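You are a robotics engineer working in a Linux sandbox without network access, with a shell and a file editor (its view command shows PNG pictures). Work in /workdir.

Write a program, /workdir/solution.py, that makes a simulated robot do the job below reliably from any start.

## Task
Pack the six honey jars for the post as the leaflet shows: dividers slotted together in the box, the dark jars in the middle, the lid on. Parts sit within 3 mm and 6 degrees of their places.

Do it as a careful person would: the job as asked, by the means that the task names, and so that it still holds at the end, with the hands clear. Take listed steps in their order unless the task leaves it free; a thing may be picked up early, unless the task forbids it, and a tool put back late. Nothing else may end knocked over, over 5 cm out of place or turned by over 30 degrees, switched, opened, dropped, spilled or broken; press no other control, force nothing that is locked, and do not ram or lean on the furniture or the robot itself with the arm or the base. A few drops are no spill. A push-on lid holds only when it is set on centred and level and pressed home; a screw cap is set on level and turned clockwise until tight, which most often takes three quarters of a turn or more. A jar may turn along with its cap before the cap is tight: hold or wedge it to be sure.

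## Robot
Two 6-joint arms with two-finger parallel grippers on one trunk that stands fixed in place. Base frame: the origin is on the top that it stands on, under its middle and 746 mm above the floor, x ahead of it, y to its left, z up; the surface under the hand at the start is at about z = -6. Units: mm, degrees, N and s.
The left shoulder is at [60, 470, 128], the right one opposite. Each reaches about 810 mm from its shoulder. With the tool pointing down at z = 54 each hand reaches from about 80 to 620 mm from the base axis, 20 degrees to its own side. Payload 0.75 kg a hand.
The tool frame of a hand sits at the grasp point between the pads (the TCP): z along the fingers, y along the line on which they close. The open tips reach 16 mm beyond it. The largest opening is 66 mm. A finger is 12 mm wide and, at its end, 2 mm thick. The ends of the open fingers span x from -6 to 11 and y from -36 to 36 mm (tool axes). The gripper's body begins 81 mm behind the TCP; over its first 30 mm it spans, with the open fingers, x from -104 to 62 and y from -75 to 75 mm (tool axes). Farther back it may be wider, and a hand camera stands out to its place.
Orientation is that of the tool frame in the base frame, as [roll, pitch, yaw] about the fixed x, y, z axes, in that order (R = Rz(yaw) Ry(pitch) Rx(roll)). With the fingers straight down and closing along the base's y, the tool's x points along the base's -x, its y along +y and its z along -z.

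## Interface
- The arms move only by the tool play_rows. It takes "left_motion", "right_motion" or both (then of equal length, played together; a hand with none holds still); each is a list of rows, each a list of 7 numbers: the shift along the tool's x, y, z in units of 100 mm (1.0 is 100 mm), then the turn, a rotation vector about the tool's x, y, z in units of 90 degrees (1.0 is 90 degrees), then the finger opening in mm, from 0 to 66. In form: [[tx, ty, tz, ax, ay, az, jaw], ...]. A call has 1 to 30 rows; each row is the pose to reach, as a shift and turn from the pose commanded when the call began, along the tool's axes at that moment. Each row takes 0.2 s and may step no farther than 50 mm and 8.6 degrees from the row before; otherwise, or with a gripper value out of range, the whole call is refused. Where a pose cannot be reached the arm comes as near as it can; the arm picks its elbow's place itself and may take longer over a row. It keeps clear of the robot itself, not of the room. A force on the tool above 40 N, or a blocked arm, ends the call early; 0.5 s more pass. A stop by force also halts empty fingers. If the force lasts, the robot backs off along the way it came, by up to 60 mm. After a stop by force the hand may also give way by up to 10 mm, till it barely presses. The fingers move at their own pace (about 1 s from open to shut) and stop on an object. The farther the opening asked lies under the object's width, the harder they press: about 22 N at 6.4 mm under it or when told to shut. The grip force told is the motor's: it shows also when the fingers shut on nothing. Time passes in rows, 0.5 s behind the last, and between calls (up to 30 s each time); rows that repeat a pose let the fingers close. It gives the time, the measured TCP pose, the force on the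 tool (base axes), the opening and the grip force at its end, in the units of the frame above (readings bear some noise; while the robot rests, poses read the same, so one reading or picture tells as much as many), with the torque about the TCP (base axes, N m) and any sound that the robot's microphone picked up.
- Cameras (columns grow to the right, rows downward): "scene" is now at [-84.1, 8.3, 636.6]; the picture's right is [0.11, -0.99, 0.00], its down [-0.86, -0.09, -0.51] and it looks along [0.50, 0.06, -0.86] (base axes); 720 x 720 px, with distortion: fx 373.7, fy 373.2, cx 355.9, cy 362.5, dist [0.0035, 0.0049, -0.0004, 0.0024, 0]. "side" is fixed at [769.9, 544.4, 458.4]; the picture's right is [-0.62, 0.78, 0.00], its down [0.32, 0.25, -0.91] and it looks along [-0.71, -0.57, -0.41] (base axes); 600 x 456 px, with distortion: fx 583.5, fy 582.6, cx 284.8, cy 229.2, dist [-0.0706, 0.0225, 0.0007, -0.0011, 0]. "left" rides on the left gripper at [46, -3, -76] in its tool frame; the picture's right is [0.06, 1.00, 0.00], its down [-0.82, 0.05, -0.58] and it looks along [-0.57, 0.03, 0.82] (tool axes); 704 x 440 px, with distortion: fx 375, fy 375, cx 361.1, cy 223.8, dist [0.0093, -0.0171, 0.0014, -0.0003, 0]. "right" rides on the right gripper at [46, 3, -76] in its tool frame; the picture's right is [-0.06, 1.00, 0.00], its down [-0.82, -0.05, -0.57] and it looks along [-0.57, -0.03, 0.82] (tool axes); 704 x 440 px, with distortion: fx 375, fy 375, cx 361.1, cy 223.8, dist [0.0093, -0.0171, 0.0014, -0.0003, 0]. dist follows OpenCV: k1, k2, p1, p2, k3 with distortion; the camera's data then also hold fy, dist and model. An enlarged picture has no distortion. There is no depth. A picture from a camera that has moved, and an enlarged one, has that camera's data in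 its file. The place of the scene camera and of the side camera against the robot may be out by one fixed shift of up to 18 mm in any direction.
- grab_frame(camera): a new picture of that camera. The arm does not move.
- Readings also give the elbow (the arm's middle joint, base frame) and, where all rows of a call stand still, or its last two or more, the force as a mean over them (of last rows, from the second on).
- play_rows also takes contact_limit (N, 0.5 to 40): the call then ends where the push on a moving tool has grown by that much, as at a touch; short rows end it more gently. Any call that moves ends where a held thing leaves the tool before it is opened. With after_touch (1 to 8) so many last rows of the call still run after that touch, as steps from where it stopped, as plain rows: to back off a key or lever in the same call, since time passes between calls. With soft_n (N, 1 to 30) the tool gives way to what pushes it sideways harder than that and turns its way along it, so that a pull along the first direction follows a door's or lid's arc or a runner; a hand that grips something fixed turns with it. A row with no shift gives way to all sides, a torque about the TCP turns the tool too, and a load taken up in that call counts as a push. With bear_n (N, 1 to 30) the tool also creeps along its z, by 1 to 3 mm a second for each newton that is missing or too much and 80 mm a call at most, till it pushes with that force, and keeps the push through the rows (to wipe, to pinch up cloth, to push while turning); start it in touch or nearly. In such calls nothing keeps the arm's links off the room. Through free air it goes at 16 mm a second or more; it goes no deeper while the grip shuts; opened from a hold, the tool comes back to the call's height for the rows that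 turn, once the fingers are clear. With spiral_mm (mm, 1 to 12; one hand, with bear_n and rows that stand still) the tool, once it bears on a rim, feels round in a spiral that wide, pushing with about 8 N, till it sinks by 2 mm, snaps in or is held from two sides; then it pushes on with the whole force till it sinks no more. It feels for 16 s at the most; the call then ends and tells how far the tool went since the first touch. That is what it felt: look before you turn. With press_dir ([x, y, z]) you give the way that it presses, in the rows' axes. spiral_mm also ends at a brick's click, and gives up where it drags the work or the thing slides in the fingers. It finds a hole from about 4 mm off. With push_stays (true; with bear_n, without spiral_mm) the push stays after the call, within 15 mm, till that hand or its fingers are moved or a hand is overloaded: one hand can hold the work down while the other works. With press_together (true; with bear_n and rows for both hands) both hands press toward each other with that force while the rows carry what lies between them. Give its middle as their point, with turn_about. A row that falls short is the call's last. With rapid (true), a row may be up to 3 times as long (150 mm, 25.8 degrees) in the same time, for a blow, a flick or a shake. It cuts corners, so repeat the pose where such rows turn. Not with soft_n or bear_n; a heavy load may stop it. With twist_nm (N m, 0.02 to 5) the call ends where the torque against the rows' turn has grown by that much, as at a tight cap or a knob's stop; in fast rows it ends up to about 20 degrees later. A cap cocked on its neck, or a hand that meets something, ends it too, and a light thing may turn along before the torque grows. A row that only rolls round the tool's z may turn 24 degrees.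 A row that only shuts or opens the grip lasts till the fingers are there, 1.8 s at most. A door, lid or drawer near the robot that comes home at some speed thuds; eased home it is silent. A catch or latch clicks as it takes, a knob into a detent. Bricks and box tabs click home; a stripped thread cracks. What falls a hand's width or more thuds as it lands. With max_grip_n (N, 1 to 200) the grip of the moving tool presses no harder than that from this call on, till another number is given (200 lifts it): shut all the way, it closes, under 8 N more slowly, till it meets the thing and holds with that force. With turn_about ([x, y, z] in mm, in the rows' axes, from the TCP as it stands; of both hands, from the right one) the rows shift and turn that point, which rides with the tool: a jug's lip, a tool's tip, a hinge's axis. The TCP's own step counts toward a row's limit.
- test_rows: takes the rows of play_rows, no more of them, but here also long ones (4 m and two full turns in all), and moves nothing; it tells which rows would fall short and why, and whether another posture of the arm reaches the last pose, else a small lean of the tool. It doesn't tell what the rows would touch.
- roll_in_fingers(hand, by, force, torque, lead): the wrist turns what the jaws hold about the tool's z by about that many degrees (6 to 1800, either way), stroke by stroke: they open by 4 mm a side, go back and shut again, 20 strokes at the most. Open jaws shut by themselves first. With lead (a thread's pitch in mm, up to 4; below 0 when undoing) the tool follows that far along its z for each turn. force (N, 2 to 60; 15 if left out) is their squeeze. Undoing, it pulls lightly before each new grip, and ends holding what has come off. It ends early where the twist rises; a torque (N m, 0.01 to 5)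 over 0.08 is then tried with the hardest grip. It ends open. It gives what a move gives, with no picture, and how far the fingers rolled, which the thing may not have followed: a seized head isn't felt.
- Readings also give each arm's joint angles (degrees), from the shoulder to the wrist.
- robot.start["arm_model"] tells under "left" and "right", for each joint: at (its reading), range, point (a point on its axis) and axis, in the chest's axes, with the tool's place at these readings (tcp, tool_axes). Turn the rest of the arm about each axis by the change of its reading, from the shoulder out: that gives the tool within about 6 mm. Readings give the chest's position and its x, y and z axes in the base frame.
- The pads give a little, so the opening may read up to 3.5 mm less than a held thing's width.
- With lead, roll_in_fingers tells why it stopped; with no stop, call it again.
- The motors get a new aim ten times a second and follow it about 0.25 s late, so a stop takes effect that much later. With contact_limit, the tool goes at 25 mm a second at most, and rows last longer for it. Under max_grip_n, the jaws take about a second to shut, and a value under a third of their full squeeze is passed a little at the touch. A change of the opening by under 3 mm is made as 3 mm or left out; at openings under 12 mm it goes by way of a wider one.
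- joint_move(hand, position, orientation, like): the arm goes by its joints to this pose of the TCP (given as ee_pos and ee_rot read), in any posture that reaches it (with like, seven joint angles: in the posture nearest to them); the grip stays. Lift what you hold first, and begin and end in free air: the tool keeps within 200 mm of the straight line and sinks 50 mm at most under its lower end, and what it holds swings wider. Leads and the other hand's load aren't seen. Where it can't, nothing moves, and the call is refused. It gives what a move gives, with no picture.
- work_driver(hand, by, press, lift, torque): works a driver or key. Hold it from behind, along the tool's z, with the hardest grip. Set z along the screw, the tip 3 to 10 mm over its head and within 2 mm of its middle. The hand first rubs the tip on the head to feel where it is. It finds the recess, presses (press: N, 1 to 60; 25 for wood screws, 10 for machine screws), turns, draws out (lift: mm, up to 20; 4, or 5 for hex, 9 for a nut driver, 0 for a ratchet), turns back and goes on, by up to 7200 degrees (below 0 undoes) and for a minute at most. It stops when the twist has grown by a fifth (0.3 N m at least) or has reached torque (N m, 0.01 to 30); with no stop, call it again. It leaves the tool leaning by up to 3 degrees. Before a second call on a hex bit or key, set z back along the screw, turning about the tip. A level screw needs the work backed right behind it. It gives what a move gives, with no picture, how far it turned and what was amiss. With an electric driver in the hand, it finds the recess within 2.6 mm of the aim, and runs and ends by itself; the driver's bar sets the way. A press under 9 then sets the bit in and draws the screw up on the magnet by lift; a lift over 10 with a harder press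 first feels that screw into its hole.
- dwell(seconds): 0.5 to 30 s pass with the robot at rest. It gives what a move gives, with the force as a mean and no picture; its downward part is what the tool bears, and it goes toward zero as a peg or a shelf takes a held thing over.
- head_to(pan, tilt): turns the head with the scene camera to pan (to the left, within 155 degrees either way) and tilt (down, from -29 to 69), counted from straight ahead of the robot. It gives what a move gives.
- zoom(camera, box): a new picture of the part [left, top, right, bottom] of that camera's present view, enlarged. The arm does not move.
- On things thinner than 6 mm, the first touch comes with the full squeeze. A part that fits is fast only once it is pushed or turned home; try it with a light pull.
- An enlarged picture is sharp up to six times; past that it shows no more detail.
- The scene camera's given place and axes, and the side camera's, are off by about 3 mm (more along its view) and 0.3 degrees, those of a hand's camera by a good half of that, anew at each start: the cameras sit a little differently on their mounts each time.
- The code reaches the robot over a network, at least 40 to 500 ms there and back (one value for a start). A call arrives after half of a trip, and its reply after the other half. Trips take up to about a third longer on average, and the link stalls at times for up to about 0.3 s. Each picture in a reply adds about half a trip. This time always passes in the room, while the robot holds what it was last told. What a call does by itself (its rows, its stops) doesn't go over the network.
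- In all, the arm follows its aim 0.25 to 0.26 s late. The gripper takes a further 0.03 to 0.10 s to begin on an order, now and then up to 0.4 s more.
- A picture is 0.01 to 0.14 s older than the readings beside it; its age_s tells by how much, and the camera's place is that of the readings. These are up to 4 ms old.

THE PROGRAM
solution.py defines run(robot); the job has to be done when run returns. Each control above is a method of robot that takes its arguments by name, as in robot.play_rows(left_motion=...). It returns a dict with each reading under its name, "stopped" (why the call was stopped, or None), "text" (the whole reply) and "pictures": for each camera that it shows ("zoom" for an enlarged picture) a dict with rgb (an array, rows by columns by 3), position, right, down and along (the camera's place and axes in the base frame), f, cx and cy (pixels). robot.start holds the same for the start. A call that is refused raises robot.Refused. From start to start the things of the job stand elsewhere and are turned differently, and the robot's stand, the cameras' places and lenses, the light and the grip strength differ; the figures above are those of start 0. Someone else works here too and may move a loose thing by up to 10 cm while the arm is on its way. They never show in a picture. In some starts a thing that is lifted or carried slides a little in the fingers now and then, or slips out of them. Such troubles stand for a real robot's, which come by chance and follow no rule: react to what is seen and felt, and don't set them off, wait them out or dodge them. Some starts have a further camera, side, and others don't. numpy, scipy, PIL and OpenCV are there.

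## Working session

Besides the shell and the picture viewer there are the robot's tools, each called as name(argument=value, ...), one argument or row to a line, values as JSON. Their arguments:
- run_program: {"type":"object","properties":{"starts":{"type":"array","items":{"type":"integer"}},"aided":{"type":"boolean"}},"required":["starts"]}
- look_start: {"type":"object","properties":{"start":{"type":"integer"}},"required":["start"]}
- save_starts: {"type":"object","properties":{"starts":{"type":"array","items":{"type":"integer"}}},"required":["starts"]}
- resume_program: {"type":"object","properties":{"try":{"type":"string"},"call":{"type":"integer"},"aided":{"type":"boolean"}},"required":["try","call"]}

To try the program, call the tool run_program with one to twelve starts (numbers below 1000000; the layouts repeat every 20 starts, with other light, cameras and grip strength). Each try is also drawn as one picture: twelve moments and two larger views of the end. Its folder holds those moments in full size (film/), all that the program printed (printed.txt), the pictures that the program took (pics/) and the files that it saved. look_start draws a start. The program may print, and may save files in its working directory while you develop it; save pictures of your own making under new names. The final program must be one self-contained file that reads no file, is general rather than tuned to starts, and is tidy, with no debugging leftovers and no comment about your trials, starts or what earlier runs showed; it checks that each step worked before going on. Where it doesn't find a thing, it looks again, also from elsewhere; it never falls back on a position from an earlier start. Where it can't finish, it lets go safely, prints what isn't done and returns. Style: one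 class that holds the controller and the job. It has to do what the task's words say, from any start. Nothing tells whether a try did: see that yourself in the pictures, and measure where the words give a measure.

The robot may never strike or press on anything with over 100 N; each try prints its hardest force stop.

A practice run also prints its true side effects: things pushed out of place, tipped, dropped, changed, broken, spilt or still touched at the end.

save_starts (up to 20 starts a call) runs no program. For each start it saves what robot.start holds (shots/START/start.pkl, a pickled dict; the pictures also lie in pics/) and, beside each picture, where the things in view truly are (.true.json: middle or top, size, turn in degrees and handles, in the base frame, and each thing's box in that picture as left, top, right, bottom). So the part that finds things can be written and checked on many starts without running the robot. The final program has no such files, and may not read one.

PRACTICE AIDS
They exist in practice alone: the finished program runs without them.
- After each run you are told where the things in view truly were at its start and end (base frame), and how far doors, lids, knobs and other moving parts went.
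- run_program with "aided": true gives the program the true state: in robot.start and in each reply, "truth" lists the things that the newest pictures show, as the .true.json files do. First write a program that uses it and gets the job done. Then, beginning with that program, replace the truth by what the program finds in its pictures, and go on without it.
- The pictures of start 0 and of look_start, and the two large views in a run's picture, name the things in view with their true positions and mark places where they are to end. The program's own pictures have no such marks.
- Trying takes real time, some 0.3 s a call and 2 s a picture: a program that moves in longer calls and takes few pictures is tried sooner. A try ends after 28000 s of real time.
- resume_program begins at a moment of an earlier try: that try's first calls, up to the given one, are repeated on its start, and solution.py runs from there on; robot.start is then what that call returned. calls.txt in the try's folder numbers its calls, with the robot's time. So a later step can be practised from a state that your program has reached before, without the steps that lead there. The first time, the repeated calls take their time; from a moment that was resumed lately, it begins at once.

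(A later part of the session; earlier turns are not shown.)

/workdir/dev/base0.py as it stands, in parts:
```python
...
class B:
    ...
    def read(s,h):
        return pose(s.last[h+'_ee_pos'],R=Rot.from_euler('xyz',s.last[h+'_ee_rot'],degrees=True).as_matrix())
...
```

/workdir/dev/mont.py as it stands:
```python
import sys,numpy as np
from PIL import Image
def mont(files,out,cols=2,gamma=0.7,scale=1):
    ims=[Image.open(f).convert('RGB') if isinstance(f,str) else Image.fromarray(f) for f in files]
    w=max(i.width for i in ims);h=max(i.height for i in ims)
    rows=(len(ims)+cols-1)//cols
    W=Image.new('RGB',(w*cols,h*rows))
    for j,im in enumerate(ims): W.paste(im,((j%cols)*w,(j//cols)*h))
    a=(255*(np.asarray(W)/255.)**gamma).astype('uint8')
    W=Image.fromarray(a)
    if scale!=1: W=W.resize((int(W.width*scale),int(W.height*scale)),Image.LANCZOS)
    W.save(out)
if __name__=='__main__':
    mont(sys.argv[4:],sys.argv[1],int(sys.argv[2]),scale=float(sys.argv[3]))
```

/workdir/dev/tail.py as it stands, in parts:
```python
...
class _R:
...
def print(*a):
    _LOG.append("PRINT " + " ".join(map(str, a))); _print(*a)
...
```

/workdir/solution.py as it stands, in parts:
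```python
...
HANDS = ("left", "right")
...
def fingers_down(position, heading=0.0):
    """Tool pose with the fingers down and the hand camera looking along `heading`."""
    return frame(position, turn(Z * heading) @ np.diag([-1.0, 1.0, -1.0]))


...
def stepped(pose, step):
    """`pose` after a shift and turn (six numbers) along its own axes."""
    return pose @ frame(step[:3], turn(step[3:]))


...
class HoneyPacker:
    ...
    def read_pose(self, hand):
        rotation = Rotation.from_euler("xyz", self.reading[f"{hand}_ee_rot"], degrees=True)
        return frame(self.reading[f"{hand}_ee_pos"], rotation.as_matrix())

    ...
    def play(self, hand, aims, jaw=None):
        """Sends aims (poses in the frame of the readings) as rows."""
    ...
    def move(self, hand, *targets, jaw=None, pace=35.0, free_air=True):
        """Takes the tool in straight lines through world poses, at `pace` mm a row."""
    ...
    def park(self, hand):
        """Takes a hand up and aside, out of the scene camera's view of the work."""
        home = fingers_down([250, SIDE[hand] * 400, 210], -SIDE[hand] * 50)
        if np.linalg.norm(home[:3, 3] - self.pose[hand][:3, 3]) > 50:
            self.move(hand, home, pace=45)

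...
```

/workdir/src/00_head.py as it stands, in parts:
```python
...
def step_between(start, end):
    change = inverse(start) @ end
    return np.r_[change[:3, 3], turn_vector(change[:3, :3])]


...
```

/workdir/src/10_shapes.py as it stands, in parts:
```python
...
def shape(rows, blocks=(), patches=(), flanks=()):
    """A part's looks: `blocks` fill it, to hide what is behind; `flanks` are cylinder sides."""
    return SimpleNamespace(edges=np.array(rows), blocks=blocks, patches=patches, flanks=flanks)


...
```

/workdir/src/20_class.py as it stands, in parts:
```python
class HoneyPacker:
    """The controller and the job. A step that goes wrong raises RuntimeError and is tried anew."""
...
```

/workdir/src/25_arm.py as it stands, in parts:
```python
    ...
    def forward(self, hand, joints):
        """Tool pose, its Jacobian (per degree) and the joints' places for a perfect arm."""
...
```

```bash
cd /workdir; python3 -c "import matplotlib; print(matplotlib.__version__)"; cat > dev/p1.py <<'E'
import pickle,numpy as np,cv2
W,H=260,170
im=np.full((H*8,W*6,3),255,np.uint8)
amp=np.array([.5,1.6,1.,.7,.7,.7])
r=0
for s in (0,2):
    D=pickle.load(open(f'/workdir/runs/006_start{s}/d.pkl','rb'))
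    for g in range(4):
        d=D[g*70:g*70+70];A=np.array([x[3] for x in d]);Q=np.array([x[4] for x in d])
        for j in range(6):
            x=Q[:,j]-Q[:,j].mean();y=A[:,j]-Q[:,j]
            ys=[.5,1.6,1,.5,.5,.5][j]
            y0=(y.max()+y.min())/2
            P=np.c_[j*W+W/2+x/amp[j]/1.6*W/2,r*H+H/2-(y-y0)/ys*H/2].astype(int)
            cv2.rectangle(im,(j*W,r*H),(j*W+W,r*H+H),(0,0,0))
            cv2.polylines(im,[P.astype(np.int32)],False,(210,210,210))
            for i,p in enumerate(P): cv2.circle(im,tuple(map(int,p)),2,[(255,0,0),(0,0,255),(0,150,0),(200,0,200)][i%4],-1)
            cv2.putText(im,f"c{y0:.2f} w{np.ptp(y)/2:.2f}",(j*W+3,r*H+12),0,.42,(0,0,0))
        r+=1
cv2.imwrite('/workdir/pics/m1.png',im)
E
python3 dev/p1.py
```

```text
Traceback (most recent call last):
  File "<string>", line 1, in <module>
    import matplotlib; print(matplotlib.__version__)
    ^^^^^^^^^^^^^^^^^
ModuleNotFoundError: No module named 'matplotlib'
```

View /workdir/pics/m1.png

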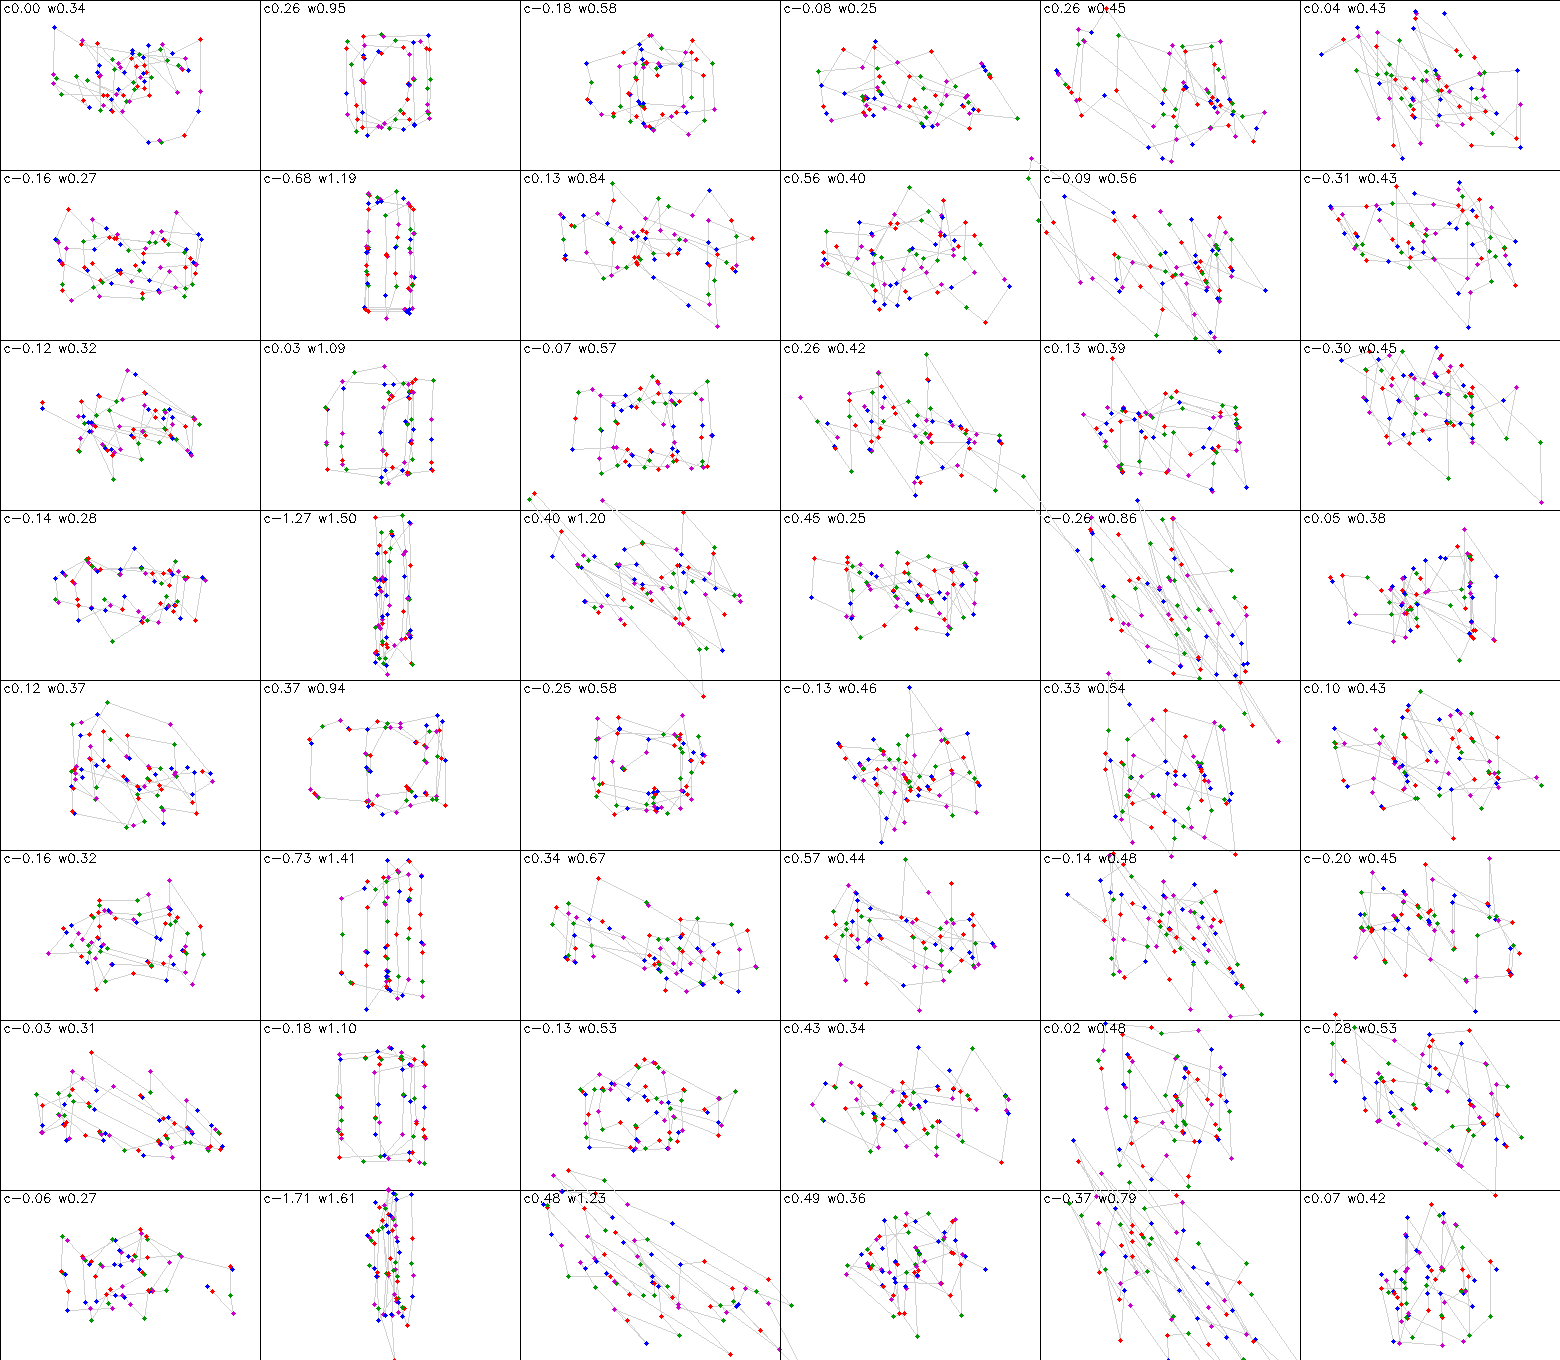

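```bash
cd /workdir; cat > dev/p2.py <<'E'
import pickle,numpy as np
np.set_printoptions(precision=2,suppress=True,linewidth=200,floatmode='fixed',sign=' ')
D=pickle.load(open(f'/workdir/runs/006_start2/d.pkl','rb'))
for g in (3,):
    d=D[g*70:g*70+70];A=np.array([x[3] for x in d]);Q=np.array([x[4] for x in d])
    print(Q[0], d[0][5])
    for i in range(1,42): print(i%4,A[i]-A[i-1],Q[i]-Q[i-1],A[i]-Q[i])
E
python3 dev/p2.py
```

```text
[76.79 48.46 35.61 -0.51 97.73 16.69] [76.8, 48.5, 0.0, 35.6, -0.5, 97.7, 16.7]
1 [ 0.24  0.00  0.47 -0.19  0.31  0.27] [ 0.20  0.09 -0.15 -0.29  0.40  0.13] [ 0.05 -0.44  1.26  0.62 -0.42  0.11]
2 [ 0.21  0.56  0.00 -0.38  0.04  0.39] [ 0.21  0.32  0.25 -0.31  0.10  0.13] [ 0.06 -0.19  1.01  0.55 -0.49  0.36]
3 [ 0.00 -0.81  0.00  0.00  0.00  0.00] [-0.00  0.01 -0.64  0.01  0.67 -0.01] [ 0.06 -1.01  1.64  0.53 -1.15  0.37]
0 [ 0.00 -0.22  0.24 -0.26 -0.24  0.08] [ 0.01  0.05  0.73 -0.19 -0.64  0.35] [ 0.05 -1.29  1.16  0.47 -0.75  0.11]
1 [-0.29 -0.59  0.00 -0.17 -0.02  0.00] [-0.09 -0.04 -0.55  0.04  0.40 -0.05] [-0.15 -1.84  1.71  0.26 -1.16  0.15]
2 [ 0.00 -0.28  0.33  0.27 -0.12 -0.33] [ 0.00  0.03  0.45 -0.03 -0.28  0.00] [-0.15 -2.15  1.59  0.56 -1.01 -0.17]
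3 [-0.30 -0.27  0.00  0.01 -0.09 -0.38] [-0.27 -0.01  0.28  0.01 -0.21 -0.23] [-0.18 -2.42  1.31  0.56 -0.89 -0.32]
0 [-0.04  0.00  0.32  0.00  0.00 -0.32] [-0.04  0.07  0.55 -0.00 -0.15 -0.47] [-0.18 -2.49  1.08  0.56 -0.74 -0.17]
1 [ 0.00  0.17  0.53  0.00 -0.24 -0.03] [-0.04  0.04  1.18  0.02 -0.81 -0.01] [-0.14 -2.35  0.43  0.55 -0.18 -0.18]
2 [-0.30  0.00 -0.02  0.26 -0.00  0.00] [-0.11 -0.04  0.29 -0.02 -0.10 -0.01] [-0.32 -2.32  0.12  0.82 -0.08 -0.18]
3 [ 0.07  0.00 -0.37  0.36 -0.15 -0.22] [-0.00 -0.11 -0.57  0.58  0.13 -0.06] [-0.25 -2.21  0.32  0.61 -0.36 -0.33]
0 [ 0.00  0.00 -0.27  0.01  0.00  0.19] [-0.04  0.03 -0.09  0.02 -0.09 -0.02] [-0.22 -2.24  0.13  0.60 -0.27 -0.12]
1 [ 0.25  0.04 -0.37 -0.36 -0.30  0.06] [-0.02 -0.04 -0.35 -0.13 -0.05  0.04] [ 0.05 -2.16  0.11  0.37 -0.52 -0.10]
2 [ 0.00  0.43  0.00 -0.24  0.14  0.05] [ 0.02  0.03  0.16 -0.38 -0.43  0.04] [ 0.03 -1.75 -0.05  0.50  0.05 -0.09]
3 [ 0.00  0.11 -0.40 -0.10  0.00  0.40] [-0.01 -0.04 -0.55  0.00  0.29 -0.01] [ 0.04 -1.60  0.10  0.40 -0.24  0.31]
0 [ 0.30  0.55  0.00  0.00  0.36  0.00] [ 0.19  0.03 -0.24 -0.01  0.10  0.10] [ 0.15 -1.08  0.34  0.42  0.02  0.22]
1 [ 0.22  0.26 -0.32 -0.16  0.00  0.40] [ 0.16 -0.04  0.04 -0.00  0.14  0.12] [ 0.21 -0.77 -0.01  0.26 -0.12  0.49]
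2 [-0.02  0.00  0.00 -0.12  0.27  0.00] [ 0.04  0.01  0.22 -0.10 -0.02  0.07] [ 0.15 -0.78 -0.23  0.24  0.17  0.42]
3 [ 0.00  0.00 -0.50 -0.16  0.11  0.00] [ 0.14 -0.00 -0.80 -0.41  0.40  0.04] [ 0.02 -0.78  0.07  0.49 -0.12  0.38]
0 [-0.27  0.51  0.00  0.25  0.00 -0.08] [-0.11  0.02  0.40  0.13 -0.49  0.26] [-0.14 -0.29 -0.33  0.61  0.36  0.04]
1 [ 0.00 -0.65  0.04  0.26  0.22 -0.02] [ 0.01 -0.07 -0.23  0.15  0.49 -0.05] [-0.15 -0.87 -0.06  0.71  0.09  0.06]
2 [ 0.00 -0.56  0.00  0.28  0.20 -0.34] [-0.01  0.05 -0.40  0.25  0.60  0.00] [-0.14 -1.48  0.34  0.74 -0.30 -0.28]
3 [ 0.00 -0.62  0.09  0.09 -0.41  0.00] [ 0.01 -0.01 -0.19 -0.02 -0.19 -0.24] [-0.15 -2.09  0.63  0.85 -0.52 -0.04]
0 [-0.03 -0.82  0.00  0.04 -0.04  0.00] [-0.02 -0.33  0.07  0.08 -0.14 -0.00] [-0.15 -2.58  0.56  0.80 -0.43 -0.04]
1 [ 0.00  0.83  0.39  0.13 -0.02 -0.13] [-0.01 -0.01  0.24  0.32  0.16  0.01] [-0.15 -1.74  0.72  0.61 -0.61 -0.18]
2 [-0.19  0.88  0.00  0.00 -0.20  0.00] [-0.02  0.02  0.48 -0.08 -0.65 -0.01] [-0.31 -0.88  0.24  0.69 -0.16 -0.17]
3 [ 0.00  0.58  0.00  0.22  0.00 -0.17] [-0.08  0.11 -0.69  0.10  0.52  0.01] [-0.23 -0.41  0.93  0.81 -0.67 -0.34]
0 [ 0.00  0.75  0.33 -0.12 -0.06 -0.40] [-0.04  0.54  0.80 -0.00 -0.27 -0.42] [-0.19 -0.20  0.46  0.69 -0.46 -0.32]
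1 [-0.09 -0.80  0.00 -0.09 -0.21  0.22] [-0.11  0.03  0.24  0.05 -0.40 -0.10] [-0.17 -1.03  0.22  0.55 -0.26 -0.01]
2 [-0.05 -0.49  0.00 -0.29  0.00  0.20] [ 0.01 -0.03 -0.39  0.01  0.36  0.20] [-0.23 -1.49  0.61  0.25 -0.62 -0.01]
3 [ 0.00 -0.19  0.00  0.00 -0.10  0.10] [ 0.03  0.04  0.47 -0.32 -0.65  0.00] [-0.25 -1.72  0.14  0.57 -0.07  0.09]
0 [-0.28 -0.41  0.49  0.00 -0.16  0.22] [-0.27 -0.02  0.02 -0.04  0.02  0.01] [-0.26 -2.11  0.60  0.61 -0.25  0.30]
1 [ 0.12 -0.66  0.33  0.00 -0.12  0.00] [ 0.01 -0.10  0.30 -0.02 -0.02  0.25] [-0.15 -2.67  0.64  0.63 -0.36  0.05]
2 [ 0.08  0.58  0.30 -0.00  0.18  0.42] [-0.04 -0.37  0.64  0.02 -0.16  0.23] [-0.04 -1.72  0.29  0.61 -0.02  0.23]
3 [ 0.00  0.00  0.00 -0.15  0.25 -0.26] [ 0.01 -0.00  0.15 -0.02  0.13  0.00] [-0.05 -1.71  0.14  0.48  0.09 -0.03]
0 [ 0.00  0.79 -0.41  0.00  0.13  0.00] [ 0.00 -0.01  0.48 -0.00 -0.19 -0.00] [-0.05 -0.91 -0.75  0.48  0.42 -0.03]
1 [ 0.00  0.33  0.00  0.00  0.00  0.00] [-0.02  0.01 -0.58 -0.02  0.50 -0.02] [-0.03 -0.58 -0.17  0.50 -0.08 -0.02]
2 [ 0.21  0.06  0.00 -0.36  0.04  0.00] [ 0.01 -0.07 -0.34  0.02  0.15  0.00] [ 0.17 -0.45  0.17  0.12 -0.19 -0.02]
3 [ 0.00  0.42  0.00  0.00  0.00 -0.21] [ 0.03  0.07  0.57 -0.22 -0.42 -0.15] [ 0.15 -0.11 -0.40  0.34  0.23 -0.09]
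0 [ 0.00 -0.71 -0.45  0.00  0.32  0.00] [ 0.14 -0.04 -1.57 -0.08  1.13 -0.15] [ 0.01 -0.78  0.73  0.42 -0.58  0.06]
1 [ 0.03  0.00 -0.18  0.00  0.00 -0.19] [ 0.01 -0.09 -0.44  0.01  0.18  0.01] [ 0.02 -0.69  0.99  0.42 -0.76 -0.14]
```

```bash
cd /workdir; cat dev/util.py | head -30; cat > dev/p3.py <<'E'
exec(open('/workdir/dev/dbg.py').read().split("if __name__")[0])
rows=[]
for s in (0,2):
    st=pickle.load(open(f'/workdir/shots/{s}/start.pkl','rb'))
    P=HoneyPacker(SimpleNamespace(start=st))
    D=pickle.load(open(f'/workdir/runs/006_start{s}/d.pkl','rb'))
    for g in range(4):
        d=D[g*70:g*70+70];h=d[0][0];A=np.array([x[3] for x in d]);Q=np.array([x[4] for x in d])
        T=[P.forward(h,a)[0] for a in A]
        V=np.array([np.r_[t[:3,3],Rotation.from_matrix(t[:3,:3]).as_euler('xyz',degrees=True)] for t in T])
        S=np.array([step_between(T[max(i-1,0)],T[i]) for i in range(70)])
        rows.append((A,Q,V,S,P.forward(h,A[0])[1],T))
pickle.dump(rows,open('/workdir/dev/rows.pkl','wb'))
# periodogram: elbow residual vs each abs coordinate / relative step
for nm,idx in (('abs',2),('rel',3)):
  for j in (2,5,3):
    for c in range(6):
        best=[]
        for per in np.r_[np.arange(.2,3,.01)]:
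            p=0
            for r in ([rows[k] for k in (1,3,5,7)] if j==2 else rows):
                e=r[0][:,j]-r[1][:,j];e=e-e.mean();e/=e.std()
                p+=abs(np.mean(e*np.exp(2j*np.pi*r[idx][:,c]/per)))**2*70
            best.append((round(p/(4 if j==2 else 8),1),round(per,2)))
        print(nm,j,c,[(float(a),float(b)) for a,b in sorted(best)[::-1][:3]])
E
python3 dev/p3.py
```

```text
import json,numpy as np,cv2,pickle
from PIL import Image
def loadpic(f):
    p=json.load(open(f.replace('.png','.json')))
    p={k:(np.array(v) if isinstance(v,list) else v) for k,v in p.items()}
    p['rgb']=np.asarray(Image.open(f).convert('RGB'))
    return p
abs 2 0 [(3.5, 1.06), (3.5, 1.05), (3.3, 1.07)]
abs 2 1 [(2.3, 0.2), (2.1, 1.17), (2.1, 1.16)]
abs 2 2 [(2.9, 0.95), (2.6, 0.96), (2.5, 0.7)]
abs 2 3 [(2.1, 0.35), (2.1, 0.34), (2.0, 0.33)]
abs 2 4 [(2.1, 0.23), (2.0, 1.09), (2.0, 1.08)]
abs 2 5 [(2.3, 1.85), (2.3, 1.84), (2.3, 1.83)]
abs 5 0 [(1.9, 1.16), (1.9, 1.15), (1.9, 1.14)]
abs 5 1 [(2.2, 0.22), (1.8, 0.42), (1.6, 0.41)]
abs 5 2 [(2.7, 0.89), (2.4, 0.29), (2.3, 2.46)]
abs 5 3 [(1.8, 2.01), (1.8, 2.0), (1.8, 1.8)]
abs 5 4 [(1.5, 0.27), (1.4, 0.3), (1.3, 0.39)]
abs 5 5 [(3.3, 2.56), (3.3, 2.55), (3.3, 2.54)]
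abs 3 0 [(2.7, 1.04), (2.7, 1.03), (2.7, 1.02)]
abs 3 1 [(2.2, 0.66), (2.1, 0.26), (2.0, 0.67)]
abs 3 2 [(2.5, 0.43), (2.1, 0.59), (2.0, 0.9)]
abs 3 3 [(3.4, 2.57), (3.4, 2.55), (3.4, 2.48)]
abs 3 4 [(2.0, 0.66), (2.0, 0.65), (1.9, 0.67)]
abs 3 5 [(2.9, 2.26), (2.9, 2.25), (2.9, 2.24)]
rel 2 0 [(2.0, 0.2), (1.9, 0.24), (1.9, 0.23)]
rel 2 1 [(2.9, 0.37), (2.4, 0.36), (2.1, 0.38)]
rel 2 2 [(2.7, 1.06), (2.7, 1.05), (2.6, 1.07)]
rel 2 3 [(1.8, 0.95), (1.8, 0.94), (1.8, 0.93)]
rel 2 4 [(2.0, 2.9), (2.0, 2.89), (2.0, 2.88)]
rel 2 5 [(1.1, 0.29), (1.0, 0.71), (1.0, 0.7)]
rel 5 0 [(1.8, 0.7), (1.8, 0.69), (1.8, 0.26)]
rel 5 1 [(1.7, 0.68), (1.6, 0.69), (1.6, 0.67)]
rel 5 2 [(2.0, 1.39), (2.0, 1.38), (2.0, 1.37)]
rel 5 3 [(1.8, 1.15), (1.8, 1.14), (1.8, 1.13)]
rel 5 4 [(1.6, 0.48), (1.6, 0.47), (1.6, 0.46)]
rel 5 5 [(7.2, 1.53), (7.2, 1.52), (7.2, 1.51)]
rel 3 0 [(2.1, 0.21), (1.8, 0.22), (1.6, 1.31)]
rel 3 1 [(2.3, 0.34), (2.0, 0.35), (1.6, 2.99)]
rel 3 2 [(1.7, 1.41), (1.7, 1.4), (1.7, 1.39)]
rel 3 3 [(8.5, 1.35), (8.5, 1.34), (8.5, 1.33)]
rel 3 4 [(1.9, 0.51), (1.9, 0.5), (1.9, 0.49)]
rel 3 5 [(1.8, 0.45), (1.8, 0.44), (1.8, 0.43)]
```

```bash
cd /workdir; cat > dev/exp1.py <<'E'

def run(robot):
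    np.set_printoptions(precision=2,suppress=True,linewidth=200,floatmode='fixed',sign=' ')
    P = HoneyPacker(_R(robot)); out = []
    for hand in HANDS: P.park(hand)
    hand = "right"; P.move(hand, fingers_down((190, 70, 130), 90)); arm = P.arm[hand]; A = arm.aim.copy()
    def go(tag, aims):
        P.play(hand, aims)
        out.append(f"{tag:8s} {step_between(A, P.read_pose(hand))} {arm.joints} {P.reading['right_wrist_force']}")
    for i in range(4): go("zero", [A, A])
    for i in range(6): go("tiny", [stepped(A, np.r_[0.02 * (i % 2 == 0), 0, 0, 0, 0, 0])] * 2)
    for i in range(6): go("0.3", [stepped(A, np.r_[0.3 * (i % 2 == 0), 0, 0, 0, 0, 0])] * 2)
    B = stepped(A, np.r_[10, 10, -25, 3, 0, 3])
    for i in range(6): go("loop", [B, B, A, A])
    for i in range(6):
        P.play(hand, [B, B]); go("BA", [A, A])
    for i in range(14): go("roll", [stepped(A, np.r_[0, 0, 0, 0, 0, -0.1 * (i + 1)])] * 2)
    for i in range(14): go("rad", [stepped(A, np.r_[0.3 * (i + 1), 0, 0, 0, 0, -1.4])] * 2)
    open('o.txt', 'w').write("\n".join(out) + "\n" + P.reading["text"])
E
cat src/*.py dev/tail.py dev/exp1.py > solution.py
```

```text
(no output)
```

run_program(
  starts=[2],
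  aided=true,
)

```text
start 2: the program ran to its end; ended at 72 s after 65 calls; force stops 0; side effects: none; picture: runs/007_start2/film.png
truly, at the start (base frame, mm): honey gift box middle [234.0, -11.0, 15.0], turned -169.0 degrees; long card divider middle [239.0, 235.0, 21.0], turned -92.0 degrees; short card divider middle [140.0, 238.0, 21.0], turned -92.0 degrees; short card divider middle [189.0, 237.0, 21.0], turned -92.0 degrees; green box lid middle [327.0, 232.0, 42.0], turned -92.0 degrees; light honey jar middle [273.0, -166.0, 36.0], turned 101.0 degrees; light honey jar middle [209.0, -262.0, 36.0], turned 101.0 degrees; light honey jar middle [354.0, -150.0, 36.0], turned 101.0 degrees; light honey jar middle [289.0, -246.0, 36.0], turned 101.0 degrees; dark honey jar middle [202.0, -167.0, 36.0], turned -96.0 degrees; dark honey jar middle [370.0, -230.0, 36.0], turned 101.0 degrees; jar board middle [281.0, -206.0, -1.0], turned -79.0 degrees; honey pack leaflet middle [534.0, 43.0, 128.0], turned -87.0 degrees; divider board middle [244.0, 235.0, 5.0], turned -92.0 degrees; small orange t-shirt middle [527.0, -391.0, 30.0], its own corners (two of the hem, then the upper outer ends) [[522.0, -435.0, -4.0], [499.0, -386.0, -3.0], [511.0, -276.0, -4.0], [586.0, -428.0, -4.0]], the middle of its top edge [525.0, -361.0, 51.0], 18% lying open
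truly, at the end (base frame, mm): honey gift box middle [234.0, -11.0, 15.0], turned -169.0 degrees; long card divider middle [239.0, 235.0, 21.0], turned -92.0 degrees; short card divider middle [140.0, 238.0, 21.0], turned -92.0 degrees; short card divider middle [189.0, 237.0, 21.0], turned -92.0 degrees; green box lid middle [327.0, 232.0, 42.0], turned -92.0 degrees; light honey jar middle [273.0, -166.0, 36.0], turned 101.0 degrees; light honey jar middle [209.0, -262.0, 36.0], turned 101.0 degrees; light honey jar middle [354.0, -150.0, 36.0], turned 101.0 degrees; light honey jar middle [289.0, -246.0, 36.0], turned 101.0 degrees; dark honey jar middle [202.0, -167.0, 36.0], turned -96.0 degrees; dark honey jar middle [370.0, -230.0, 36.0], turned 101.0 degrees; divider board middle [244.0, 235.0, 5.0], turned -92.0 degrees; jar board middle [281.0, -206.0, -1.0], turned -79.0 degrees; honey pack leaflet middle [534.0, 43.0, 128.0], turned -87.0 degrees
```

```bash
cd /workdir; cat runs/007_start2/o.txt | cut -c1-170 | head -80
```

```text
zero     [ 1.34 -3.94  2.24  0.59  0.23  0.50] [ 76.99  46.72  36.90  -1.25  97.01 -13.20] [-5.2, -22.2, -5.1]
zero     [ 1.34 -3.94  2.24  0.59  0.23  0.50] [ 76.99  46.72  36.90  -1.25  97.01 -13.20] [-4.8, -22.6, -5.7]
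zero     [ 1.34 -3.94  2.24  0.59  0.23  0.50] [ 76.99  46.72  36.90  -1.25  97.01 -13.20] [-4.4, -21.5, -5.4]
zero     [ 1.34 -3.94  2.24  0.59  0.23  0.50] [ 76.99  46.72  36.90  -1.25  97.01 -13.20] [-4.8, -21.3, -4.9]
tiny     [ 1.34 -3.94  2.24  0.59  0.23  0.50] [ 76.99  46.72  36.90  -1.25  97.01 -13.20] [-4.8, -21.3, -4.9]
tiny     [ 1.34 -3.94  2.24  0.59  0.23  0.50] [ 76.99  46.72  36.90  -1.25  97.01 -13.20] [-4.3, -21.9, -5.0]
tiny     [ 1.34 -3.94  2.24  0.59  0.23  0.50] [ 76.99  46.72  36.90  -1.25  97.01 -13.20] [-4.0, -21.8, -5.0]
tiny     [ 1.34 -3.94  2.24  0.59  0.23  0.50] [ 76.99  46.72  36.90  -1.25  97.01 -13.20] [-4.9, -21.8, -5.7]
tiny     [ 1.34 -3.94  2.24  0.59  0.23  0.50] [ 76.99  46.72  36.90  -1.25  97.01 -13.20] [-3.8, -22.3, -5.3]
tiny     [ 1.34 -3.94  2.24  0.59  0.23  0.50] [ 76.99  46.72  36.90  -1.25  97.01 -13.20] [-4.8, -21.5, -5.6]
0.3      [ 1.45 -3.35  0.94  0.59  0.23  0.50] [ 77.04  46.69  36.71  -1.24  97.24 -13.18] [-4.3, -23.4, -5.6]
0.3      [ 1.45 -3.35  0.94  0.59  0.23  0.50] [ 77.04  46.69  36.71  -1.24  97.24 -13.18] [-5.4, -22.2, -5.7]
0.3      [ 1.35 -3.05  0.93  0.59  0.23  0.50] [ 77.08  46.71  36.67  -1.25  97.27 -13.16] [-4.5, -18.9, -4.1]
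0.3      [ 1.35 -3.05  0.93  0.59  0.23  0.50] [ 77.08  46.71  36.67  -1.25  97.27 -13.16] [-4.7, -18.0, -3.9]
0.3      [ 1.35 -3.05  0.93  0.59  0.23  0.50] [ 77.08  46.71  36.67  -1.25  97.27 -13.16] [-3.5, -18.9, -4.1]
0.3      [ 1.35 -3.05  0.93  0.59  0.23  0.50] [ 77.08  46.71  36.67  -1.25  97.27 -13.16] [-5.1, -18.5, -4.2]
loop     [ 0.45 -0.28 -1.30  0.79  0.63  0.19] [ 77.50  47.49  34.80  -1.59  98.71 -13.09] [-4.0, -20.6, -4.4]
loop     [ 1.26 -0.38 -2.09  0.69  0.43  0.10] [ 77.43  47.01  35.54  -1.46  98.33 -13.26] [-2.8, -11.1, -0.8]
loop     [ 1.04  1.42 -2.01  0.89  0.53  0.29] [ 77.67  46.97  35.64  -1.63  98.31 -12.80] [-4.6, -21.6, -6.1]
loop     [ 0.67  0.40 -3.91  0.89  0.33  0.30] [ 77.57  47.01  35.20  -1.60  98.50 -12.91] [-5.8, -21.9, -5.9]
loop     [ 0.13  1.23 -0.62  0.80  0.73 -0.01] [ 77.67  47.59  34.74  -1.61  98.77 -13.11] [-3.4, -12.4, -1.8]
loop     [-0.87  1.12 -1.03  0.69  0.33  0.20] [ 77.60  47.57  34.70  -1.41  98.51 -12.97] [-4.9, -20.9, -4.9]
BA       [ 0.96 -0.48 -2.00  0.69  0.23  0.30] [ 77.40  46.81  35.93  -1.40  97.93 -13.02] [0.4, 5.6, 5.0]
BA       [ 2.52 -0.13  1.42  0.89  0.83  0.19] [ 77.53  46.73  36.76  -1.76  97.73 -13.03] [-4.5, -20.6, -4.1]
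BA       [ 1.53  1.04 -0.60  0.59  0.63  0.19] [ 77.54  46.97  35.90  -1.40  98.21 -13.00] [-3.0, -12.7, -0.5]
BA       [ 1.94 -0.65 -0.28  0.69  0.73  0.09] [ 77.40  47.11  35.70  -1.51  98.38 -13.28] [-4.9, -20.5, -2.5]
BA       [ 0.62  0.15  1.30  0.59  0.83  0.19] [ 77.48  47.55  35.19  -1.42  98.48 -13.04] [-5.3, -20.0, -5.2]
BA       [ 1.29  1.96  1.79  0.79  0.73  0.19] [ 77.71  46.81  36.68  -1.60  97.59 -12.87] [-5.3, -21.2, -4.5]
roll     [ 0.10  1.34  1.28  0.89  0.43  0.09] [ 77.68  47.05  36.12  -1.62  97.66 -12.99] [-5.7, -22.3, -5.6]
roll     [-0.29  0.35  1.88  0.89  0.43  0.09] [ 77.59  47.29  35.78  -1.62  97.77 -13.04] [-5.3, -21.7, -5.5]
roll     [-0.39  0.45  1.88  0.80  0.42 -0.30] [ 77.58  47.33  35.71  -1.57  97.79 -13.49] [0.2, -1.2, 2.1]
roll     [-0.29 -0.55  1.89  0.80  0.42 -0.30] [ 77.48  47.34  35.70  -1.58  97.78 -13.59] [-2.3, -8.7, -1.6]
roll     [-0.57 -0.47  0.59  0.80  0.42 -0.30] [ 77.50  47.48  35.18  -1.57  98.11 -13.58] [-5.3, -22.4, -5.4]
roll     [-0.57 -0.47  0.59  0.80  0.42 -0.30] [ 77.50  47.48  35.18  -1.57  98.11 -13.58] [-4.7, -22.8, -5.9]
roll     [-0.11 -0.34  3.49  0.71  0.72 -0.71] [ 77.48  47.55  35.61  -1.52  97.91 -13.99] [2.3, 10.3, 5.1]
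roll     [-0.21 -0.43  3.99  0.71  0.72 -0.71] [ 77.47  47.58  35.64  -1.52  97.85 -13.99] [2.7, 10.3, 4.2]
roll     [-0.11 -0.43  3.99  0.71  0.72 -0.71] [ 77.47  47.58  35.65  -1.52  97.87 -13.99] [1.8, 10.6, 5.1]
roll     [ 0.28 -0.22  4.50  0.71  0.72 -0.71] [ 77.48  47.54  35.82  -1.52  97.84 -13.98] [2.4, 10.7, 5.0]
roll     [ 0.28 -0.22  4.50  0.71  0.72 -0.71] [ 77.48  47.54  35.82  -1.52  97.84 -13.98] [2.4, 10.0, 4.8]
roll     [-0.14  0.18  5.89  0.52  0.71 -1.11] [ 77.47  47.58  36.01  -1.36  97.61 -14.32] [2.6, 11.2, 4.1]
roll     [-0.14  0.18  5.99  0.52  0.71 -1.11] [ 77.47  47.59  36.01  -1.35  97.60 -14.37] [0.3, 4.3, 2.7]
roll     [-0.14  0.18  5.99  0.52  0.71 -1.11] [ 77.47  47.59  36.01  -1.35  97.60 -14.37] [0.7, 3.8, 1.9]
rad      [-0.14  0.18  5.99  0.52  0.71 -1.11] [ 77.47  47.59  36.01  -1.35  97.60 -14.37] [1.4, 4.0, 1.9]
rad      [ 0.62 -0.28  9.50  0.42  1.11 -1.11] [ 77.41  47.64  36.61  -1.37  97.30 -14.40] [2.8, 15.5, 4.7]
rad      [ 0.91 -0.17 10.50  0.42  1.11 -1.11] [ 77.41  47.62  36.83  -1.37  97.19 -14.40] [2.9, 16.9, 3.9]
rad      [ 0.91 -0.17 10.50  0.42  1.11 -1.11] [ 77.41  47.62  36.83  -1.37  97.19 -14.40] [4.2, 16.1, 4.5]
rad      [ 1.78 -1.03 14.02  0.32  1.51 -1.12] [ 77.30  47.67  37.42  -1.37  96.88 -14.50] [4.0, 18.6, 3.3]
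rad      [ 3.60 -0.65 20.44  0.13  2.12 -1.12] [ 77.28  47.68  38.64  -1.35  96.34 -14.50] [4.1, 22.7, 2.9]
rad      [ 3.32 -0.68 18.24  0.23  2.01 -1.12] [ 77.28  47.63  38.30  -1.34  96.57 -14.50] [-1.8, -7.4, -6.4]
rad      [ 3.22 -0.68 18.24  0.23  2.01 -1.12] [ 77.28  47.68  38.21  -1.34  96.62 -14.50] [0.8, 4.5, -2.6]
rad      [ 3.22 -0.68 18.24  0.23  2.01 -1.12] [ 77.30  47.68  38.21  -1.38  96.62 -14.49] [4.1, 17.6, 1.5]
rad      [ 3.80 -0.45 20.44  0.13  2.22 -1.12] [ 77.28  47.69  38.62  -1.31  96.42 -14.49] [2.7, 13.3, 0.0]
rad      [ 3.70 -0.45 20.44  0.13  2.22 -1.12] [ 77.28  47.70  38.61  -1.31  96.41 -14.49] [5.4, 23.1, 2.8]
rad      [ 3.70 -0.45 20.44  0.13  2.22 -1.12] [ 77.28  47.70  38.61  -1.31  96.41 -14.49] [2.3, 10.6, -0.7]
rad      [ 4.39 -0.14 21.04  0.13  2.42 -1.12] [ 77.31  47.59  38.92  -1.33  96.35 -14.48] [4.5, 19.7, 1.2]
rad      [ 4.39 -0.14 21.04  0.13  2.42 -1.12] [ 77.31  47.57  38.97  -1.33  96.31 -14.48] [3.5, 16.7, 0.8]
time_s: 72.2
left_ee_pos: [247.9, 400.6, 209.0]
left_ee_rot: [-179.3, 0.4, 130.2]
left_wrist_force: [6.0, -2.6, 3.7]
left_wrist_torque: [-0.04, -0.29, 0.03]
left_gripper_width: 66.0
left_grip_force: 0.1
left_joint angles: [19.5, -30.2, 0.0, 121.8, 0.8, 88.4, -30.4]
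left_elbow: [-34.1, 503.0, 416.9]
right_ee_pos: [185.7, 66.7, 105.3]
right_ee_rot: [-179.4, -3.1, -88.4]
right_wrist_force: [3.5, 16.7, 0.8]
right_wrist_torque: [-0.13, -0.07, -0.01]
right_gripper_width: 66.0
right_grip_force: 0.1
right_joint angles: [77.3, 47.6, 0.0, 39.0, -1.3, 96.3, -14.5]
right_elbow: [117.9, -214.9, 286.1]
right joints allow a turn about the tool's z of: [190.0, -160.0]
chest position: [0.1, 0.0, 128.1]
chest axes: [[1.0, 0.0, 0.0], [0.0, 1.0, 0.0], [0.0, 0.0, 1.0]]
head pan, tilt: [-2.3, 64.2]
```

```bash
cd /workdir; cat > dev/p4.py <<'E'
import pickle,numpy as np
from scipy.spatial.transform import Rotation as R
rows=pickle.load(open('/workdir/dev/rows.pkl','rb'))
reps={'rotvec':lambda r:r.as_rotvec(degrees=True),'quat':lambda r:np.degrees(r.as_quat(canonical=False))*np.sign(r.as_quat()[:,:1]),'mat':lambda r:np.degrees(r.as_matrix().reshape(-1,9))}
for nm,f in list(reps.items())+[('joint',None)]:
  V=[f(R.from_matrix(np.array(r[5])[:,:3,:3])) if f else r[0] for r in rows]
  if nm=='rotvec': V=[v*np.sign(v[:,:1]) for v in V]
  for c in range(V[0].shape[1]):
    o=[]
    for j in (2,5,3,0):
        best=[]
        for per in np.r_[np.arange(.08,.8,.004)]:
            p=0;ks=(1,3,5,7) if j==2 else range(8)
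            for k in ks:
                r=rows[k];e=r[0][:,j]-r[1][:,j];e=e-e.mean();e/=e.std()
                p+=abs(np.mean(e*np.exp(2j*np.pi*V[k][:,c]/per)))**2*70
            best.append((round(p/len(ks),1),round(per,3)))
        o.append((j,*map(float,max(best))))
    print(nm,c,o)
E
python3 dev/p4.py
```

```text
rotvec 0 [(2, 2.7, 0.08), (5, 1.8, 0.34), (3, 2.0, 0.08), (0, 1.8, 0.208)]
rotvec 1 [(2, 2.1, 0.12), (5, 2.1, 0.296), (3, 1.8, 0.08), (0, 2.0, 0.08)]
rotvec 2 [(2, 2.2, 0.124), (5, 2.4, 0.404), (3, 2.3, 0.472), (0, 2.1, 0.252)]
quat 0 [(2, 2.3, 0.784), (5, 2.5, 0.8), (3, 2.9, 0.8), (0, 3.4, 0.712)]
quat 1 [(2, 2.1, 0.484), (5, 3.2, 0.684), (3, 3.0, 0.528), (0, 3.4, 0.384)]
quat 2 [(2, 1.7, 0.104), (5, 2.6, 0.128), (3, 2.3, 0.152), (0, 2.1, 0.08)]
quat 3 [(2, 2.7, 0.8), (5, 2.2, 0.556), (3, 1.3, 0.312), (0, 2.1, 0.16)]
mat 0 [(2, 2.2, 0.132), (5, 2.4, 0.164), (3, 1.8, 0.32), (0, 2.5, 0.12)]
mat 1 [(2, 2.1, 0.8), (5, 2.3, 0.092), (3, 2.6, 0.8), (0, 3.4, 0.776)]
mat 2 [(2, 2.3, 0.256), (5, 1.7, 0.34), (3, 1.9, 0.228), (0, 1.9, 0.116)]
mat 3 [(2, 2.4, 0.8), (5, 2.3, 0.296), (3, 2.4, 0.8), (0, 3.8, 0.736)]
mat 4 [(2, 2.3, 0.1), (5, 2.2, 0.508), (3, 2.2, 0.2), (0, 1.8, 0.192)]
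mat 5 [(2, 2.6, 0.348), (5, 2.3, 0.108), (3, 2.4, 0.14), (0, 2.1, 0.304)]
mat 6 [(2, 2.2, 0.232), (5, 1.8, 0.108), (3, 2.0, 0.66), (0, 1.9, 0.396)]
mat 7 [(2, 2.0, 0.332), (5, 1.8, 0.18), (3, 2.1, 0.092), (0, 1.6, 0.08)]
mat 8 [(2, 1.3, 0.184), (5, 1.0, 0.084), (3, 1.4, 0.144), (0, 1.4, 0.128)]
joint 0 [(2, 3.9, 0.256), (5, 2.1, 0.8), (3, 3.0, 0.088), (0, 2.9, 0.124)]
joint 1 [(2, 3.4, 0.572), (5, 3.3, 0.12), (3, 3.1, 0.08), (0, 3.6, 0.156)]
joint 2 [(2, 3.8, 0.108), (5, 2.6, 0.32), (3, 2.4, 0.092), (0, 3.2, 0.08)]
joint 3 [(2, 2.7, 0.548), (5, 2.6, 0.148), (3, 2.1, 0.8), (0, 2.9, 0.204)]
joint 4 [(2, 4.0, 0.096), (5, 2.4, 0.144), (3, 2.0, 0.096), (0, 2.9, 0.332)]
joint 5 [(2, 3.1, 0.12), (5, 2.2, 0.1), (3, 3.5, 0.12), (0, 3.1, 0.088)]
```

```bash
cd /workdir; cat > dev/p5.py <<'E'
import pickle,numpy as np
np.set_printoptions(precision=2,suppress=True,linewidth=200,floatmode='fixed',sign=' ')
rows=pickle.load(open('/workdir/dev/rows.pkl','rb'))
k=0;out=[]
for s in (0,2):
    D=pickle.load(open(f'/workdir/runs/006_start{s}/d.pkl','rb'))
    for g in range(4):
        d=D[g*70:g*70+70];A,Q,V,S,J,T=rows[k];k+=1
        F=np.array([np.r_[x[6],x[7]] for x in d])
        Jm=np.vstack([np.degrees(J[:3])/1000,J[3:]])
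        tau=F@Jm
        c=[];E=np.zeros((70,6))
        for j in range(6):
            p=np.polyfit(tau[:,j],A[:,j]-Q[:,j],1);c.append(p[0]);E[:,j]=np.polyval(p,tau[:,j])-(A[:,j]-Q[:,j])
        print('deg/Nm',np.array(c),'tau lo',np.percentile(tau,8,0),'hi',np.percentile(tau,92,0),'res',E.std(0))
        out.append((A,Q,tau,J))
pickle.dump(out,open('/workdir/dev/rows2.pkl','wb'))
import cv2
W,H=260,170
im=np.full((H*4,W*6,3),255,np.uint8)
for r,k in enumerate((0,3,4,7)):
        A,Q,tau,J=out[k]
        for j in range(6):
            x=Q[:,j]-Q[:,j].mean();y=tau[:,j]-(tau[:,j].max()+tau[:,j].min())/2
            P=np.c_[j*W+W/2+x/abs(x).max()*.9*W/2,r*H+H/2-y/abs(y).max()*.85*H/2].astype(int)
            cv2.rectangle(im,(j*W,r*H),(j*W+W,r*H+H),(0,0,0))
            cv2.polylines(im,[P.astype(np.int32)],False,(210,210,210))
            for i,p in enumerate(P): cv2.circle(im,tuple(map(int,p)),2,[(255,0,0),(0,0,255),(0,150,0),(200,0,200)][i%4],-1)
cv2.imwrite('/workdir/pics/m1.png',im)
E
python3 dev/p5.py
```

```text
deg/Nm [-0.32 -0.40 -0.17 -0.18  0.03 -0.53] tau lo [-0.26 -0.83 -2.40 -0.20 -1.36 -0.05] hi [ 0.26  1.36  2.12  0.21  0.96  0.03] res [ 0.14  0.50  0.19  0.12  0.19  0.20]
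deg/Nm [-0.22  0.04 -0.05 -0.58 -0.03 -0.99] tau lo [-0.37 -1.52 -3.82 -0.18 -2.96 -0.05] hi [ 0.37  2.06  3.34  0.17  2.06  0.04] res [ 0.12  0.71  0.29  0.15  0.21  0.16]
deg/Nm [-0.16 -0.53 -0.20 -0.23 -0.06 -1.90] tau lo [-0.30 -1.09 -1.54 -0.20 -1.18 -0.03] hi [ 0.27  1.60  2.25  0.16  0.89  0.04] res [ 0.11  0.43  0.19  0.17  0.15  0.17]
deg/Nm [-0.13 -0.03  0.03 -0.01 -0.06 -1.96] tau lo [-0.39 -2.14 -4.28 -0.14 -4.14 -0.04] hi [ 0.49  2.73  3.29  0.19  2.28  0.04] res [ 0.11  0.83  0.41  0.12  0.31  0.15]
deg/Nm [-0.26 -0.31 -0.17 -0.28 -0.03 -0.81] tau lo [-0.29 -0.72 -2.53 -0.24 -1.37 -0.05] hi [ 0.26  1.06  2.49  0.22  1.41  0.03] res [ 0.15  0.54  0.19  0.14  0.21  0.17]
deg/Nm [-0.20 -0.27 -0.00  0.08 -0.03 -1.24] tau lo [-0.33 -1.55 -2.91 -0.16 -2.24 -0.04] hi [ 0.34  2.39  3.00  0.16  1.86  0.03] res [ 0.13  0.73  0.29  0.16  0.21  0.17]
deg/Nm [-0.25 -0.55 -0.14 -0.29 -0.05 -2.73] tau lo [-0.27 -0.91 -2.12 -0.19 -1.23 -0.05] hi [ 0.28  1.60  2.27  0.21  1.12  0.05] res [ 0.12  0.51  0.20  0.13  0.23  0.20]
deg/Nm [-0.17  0.06  0.01 -0.05 -0.03 -2.20] tau lo [-0.47 -2.27 -4.42 -0.13 -4.07 -0.05] hi [ 0.45  2.97  4.65  0.16  3.94  0.04] res [ 0.12  0.77  0.54  0.15  0.36  0.18]
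```

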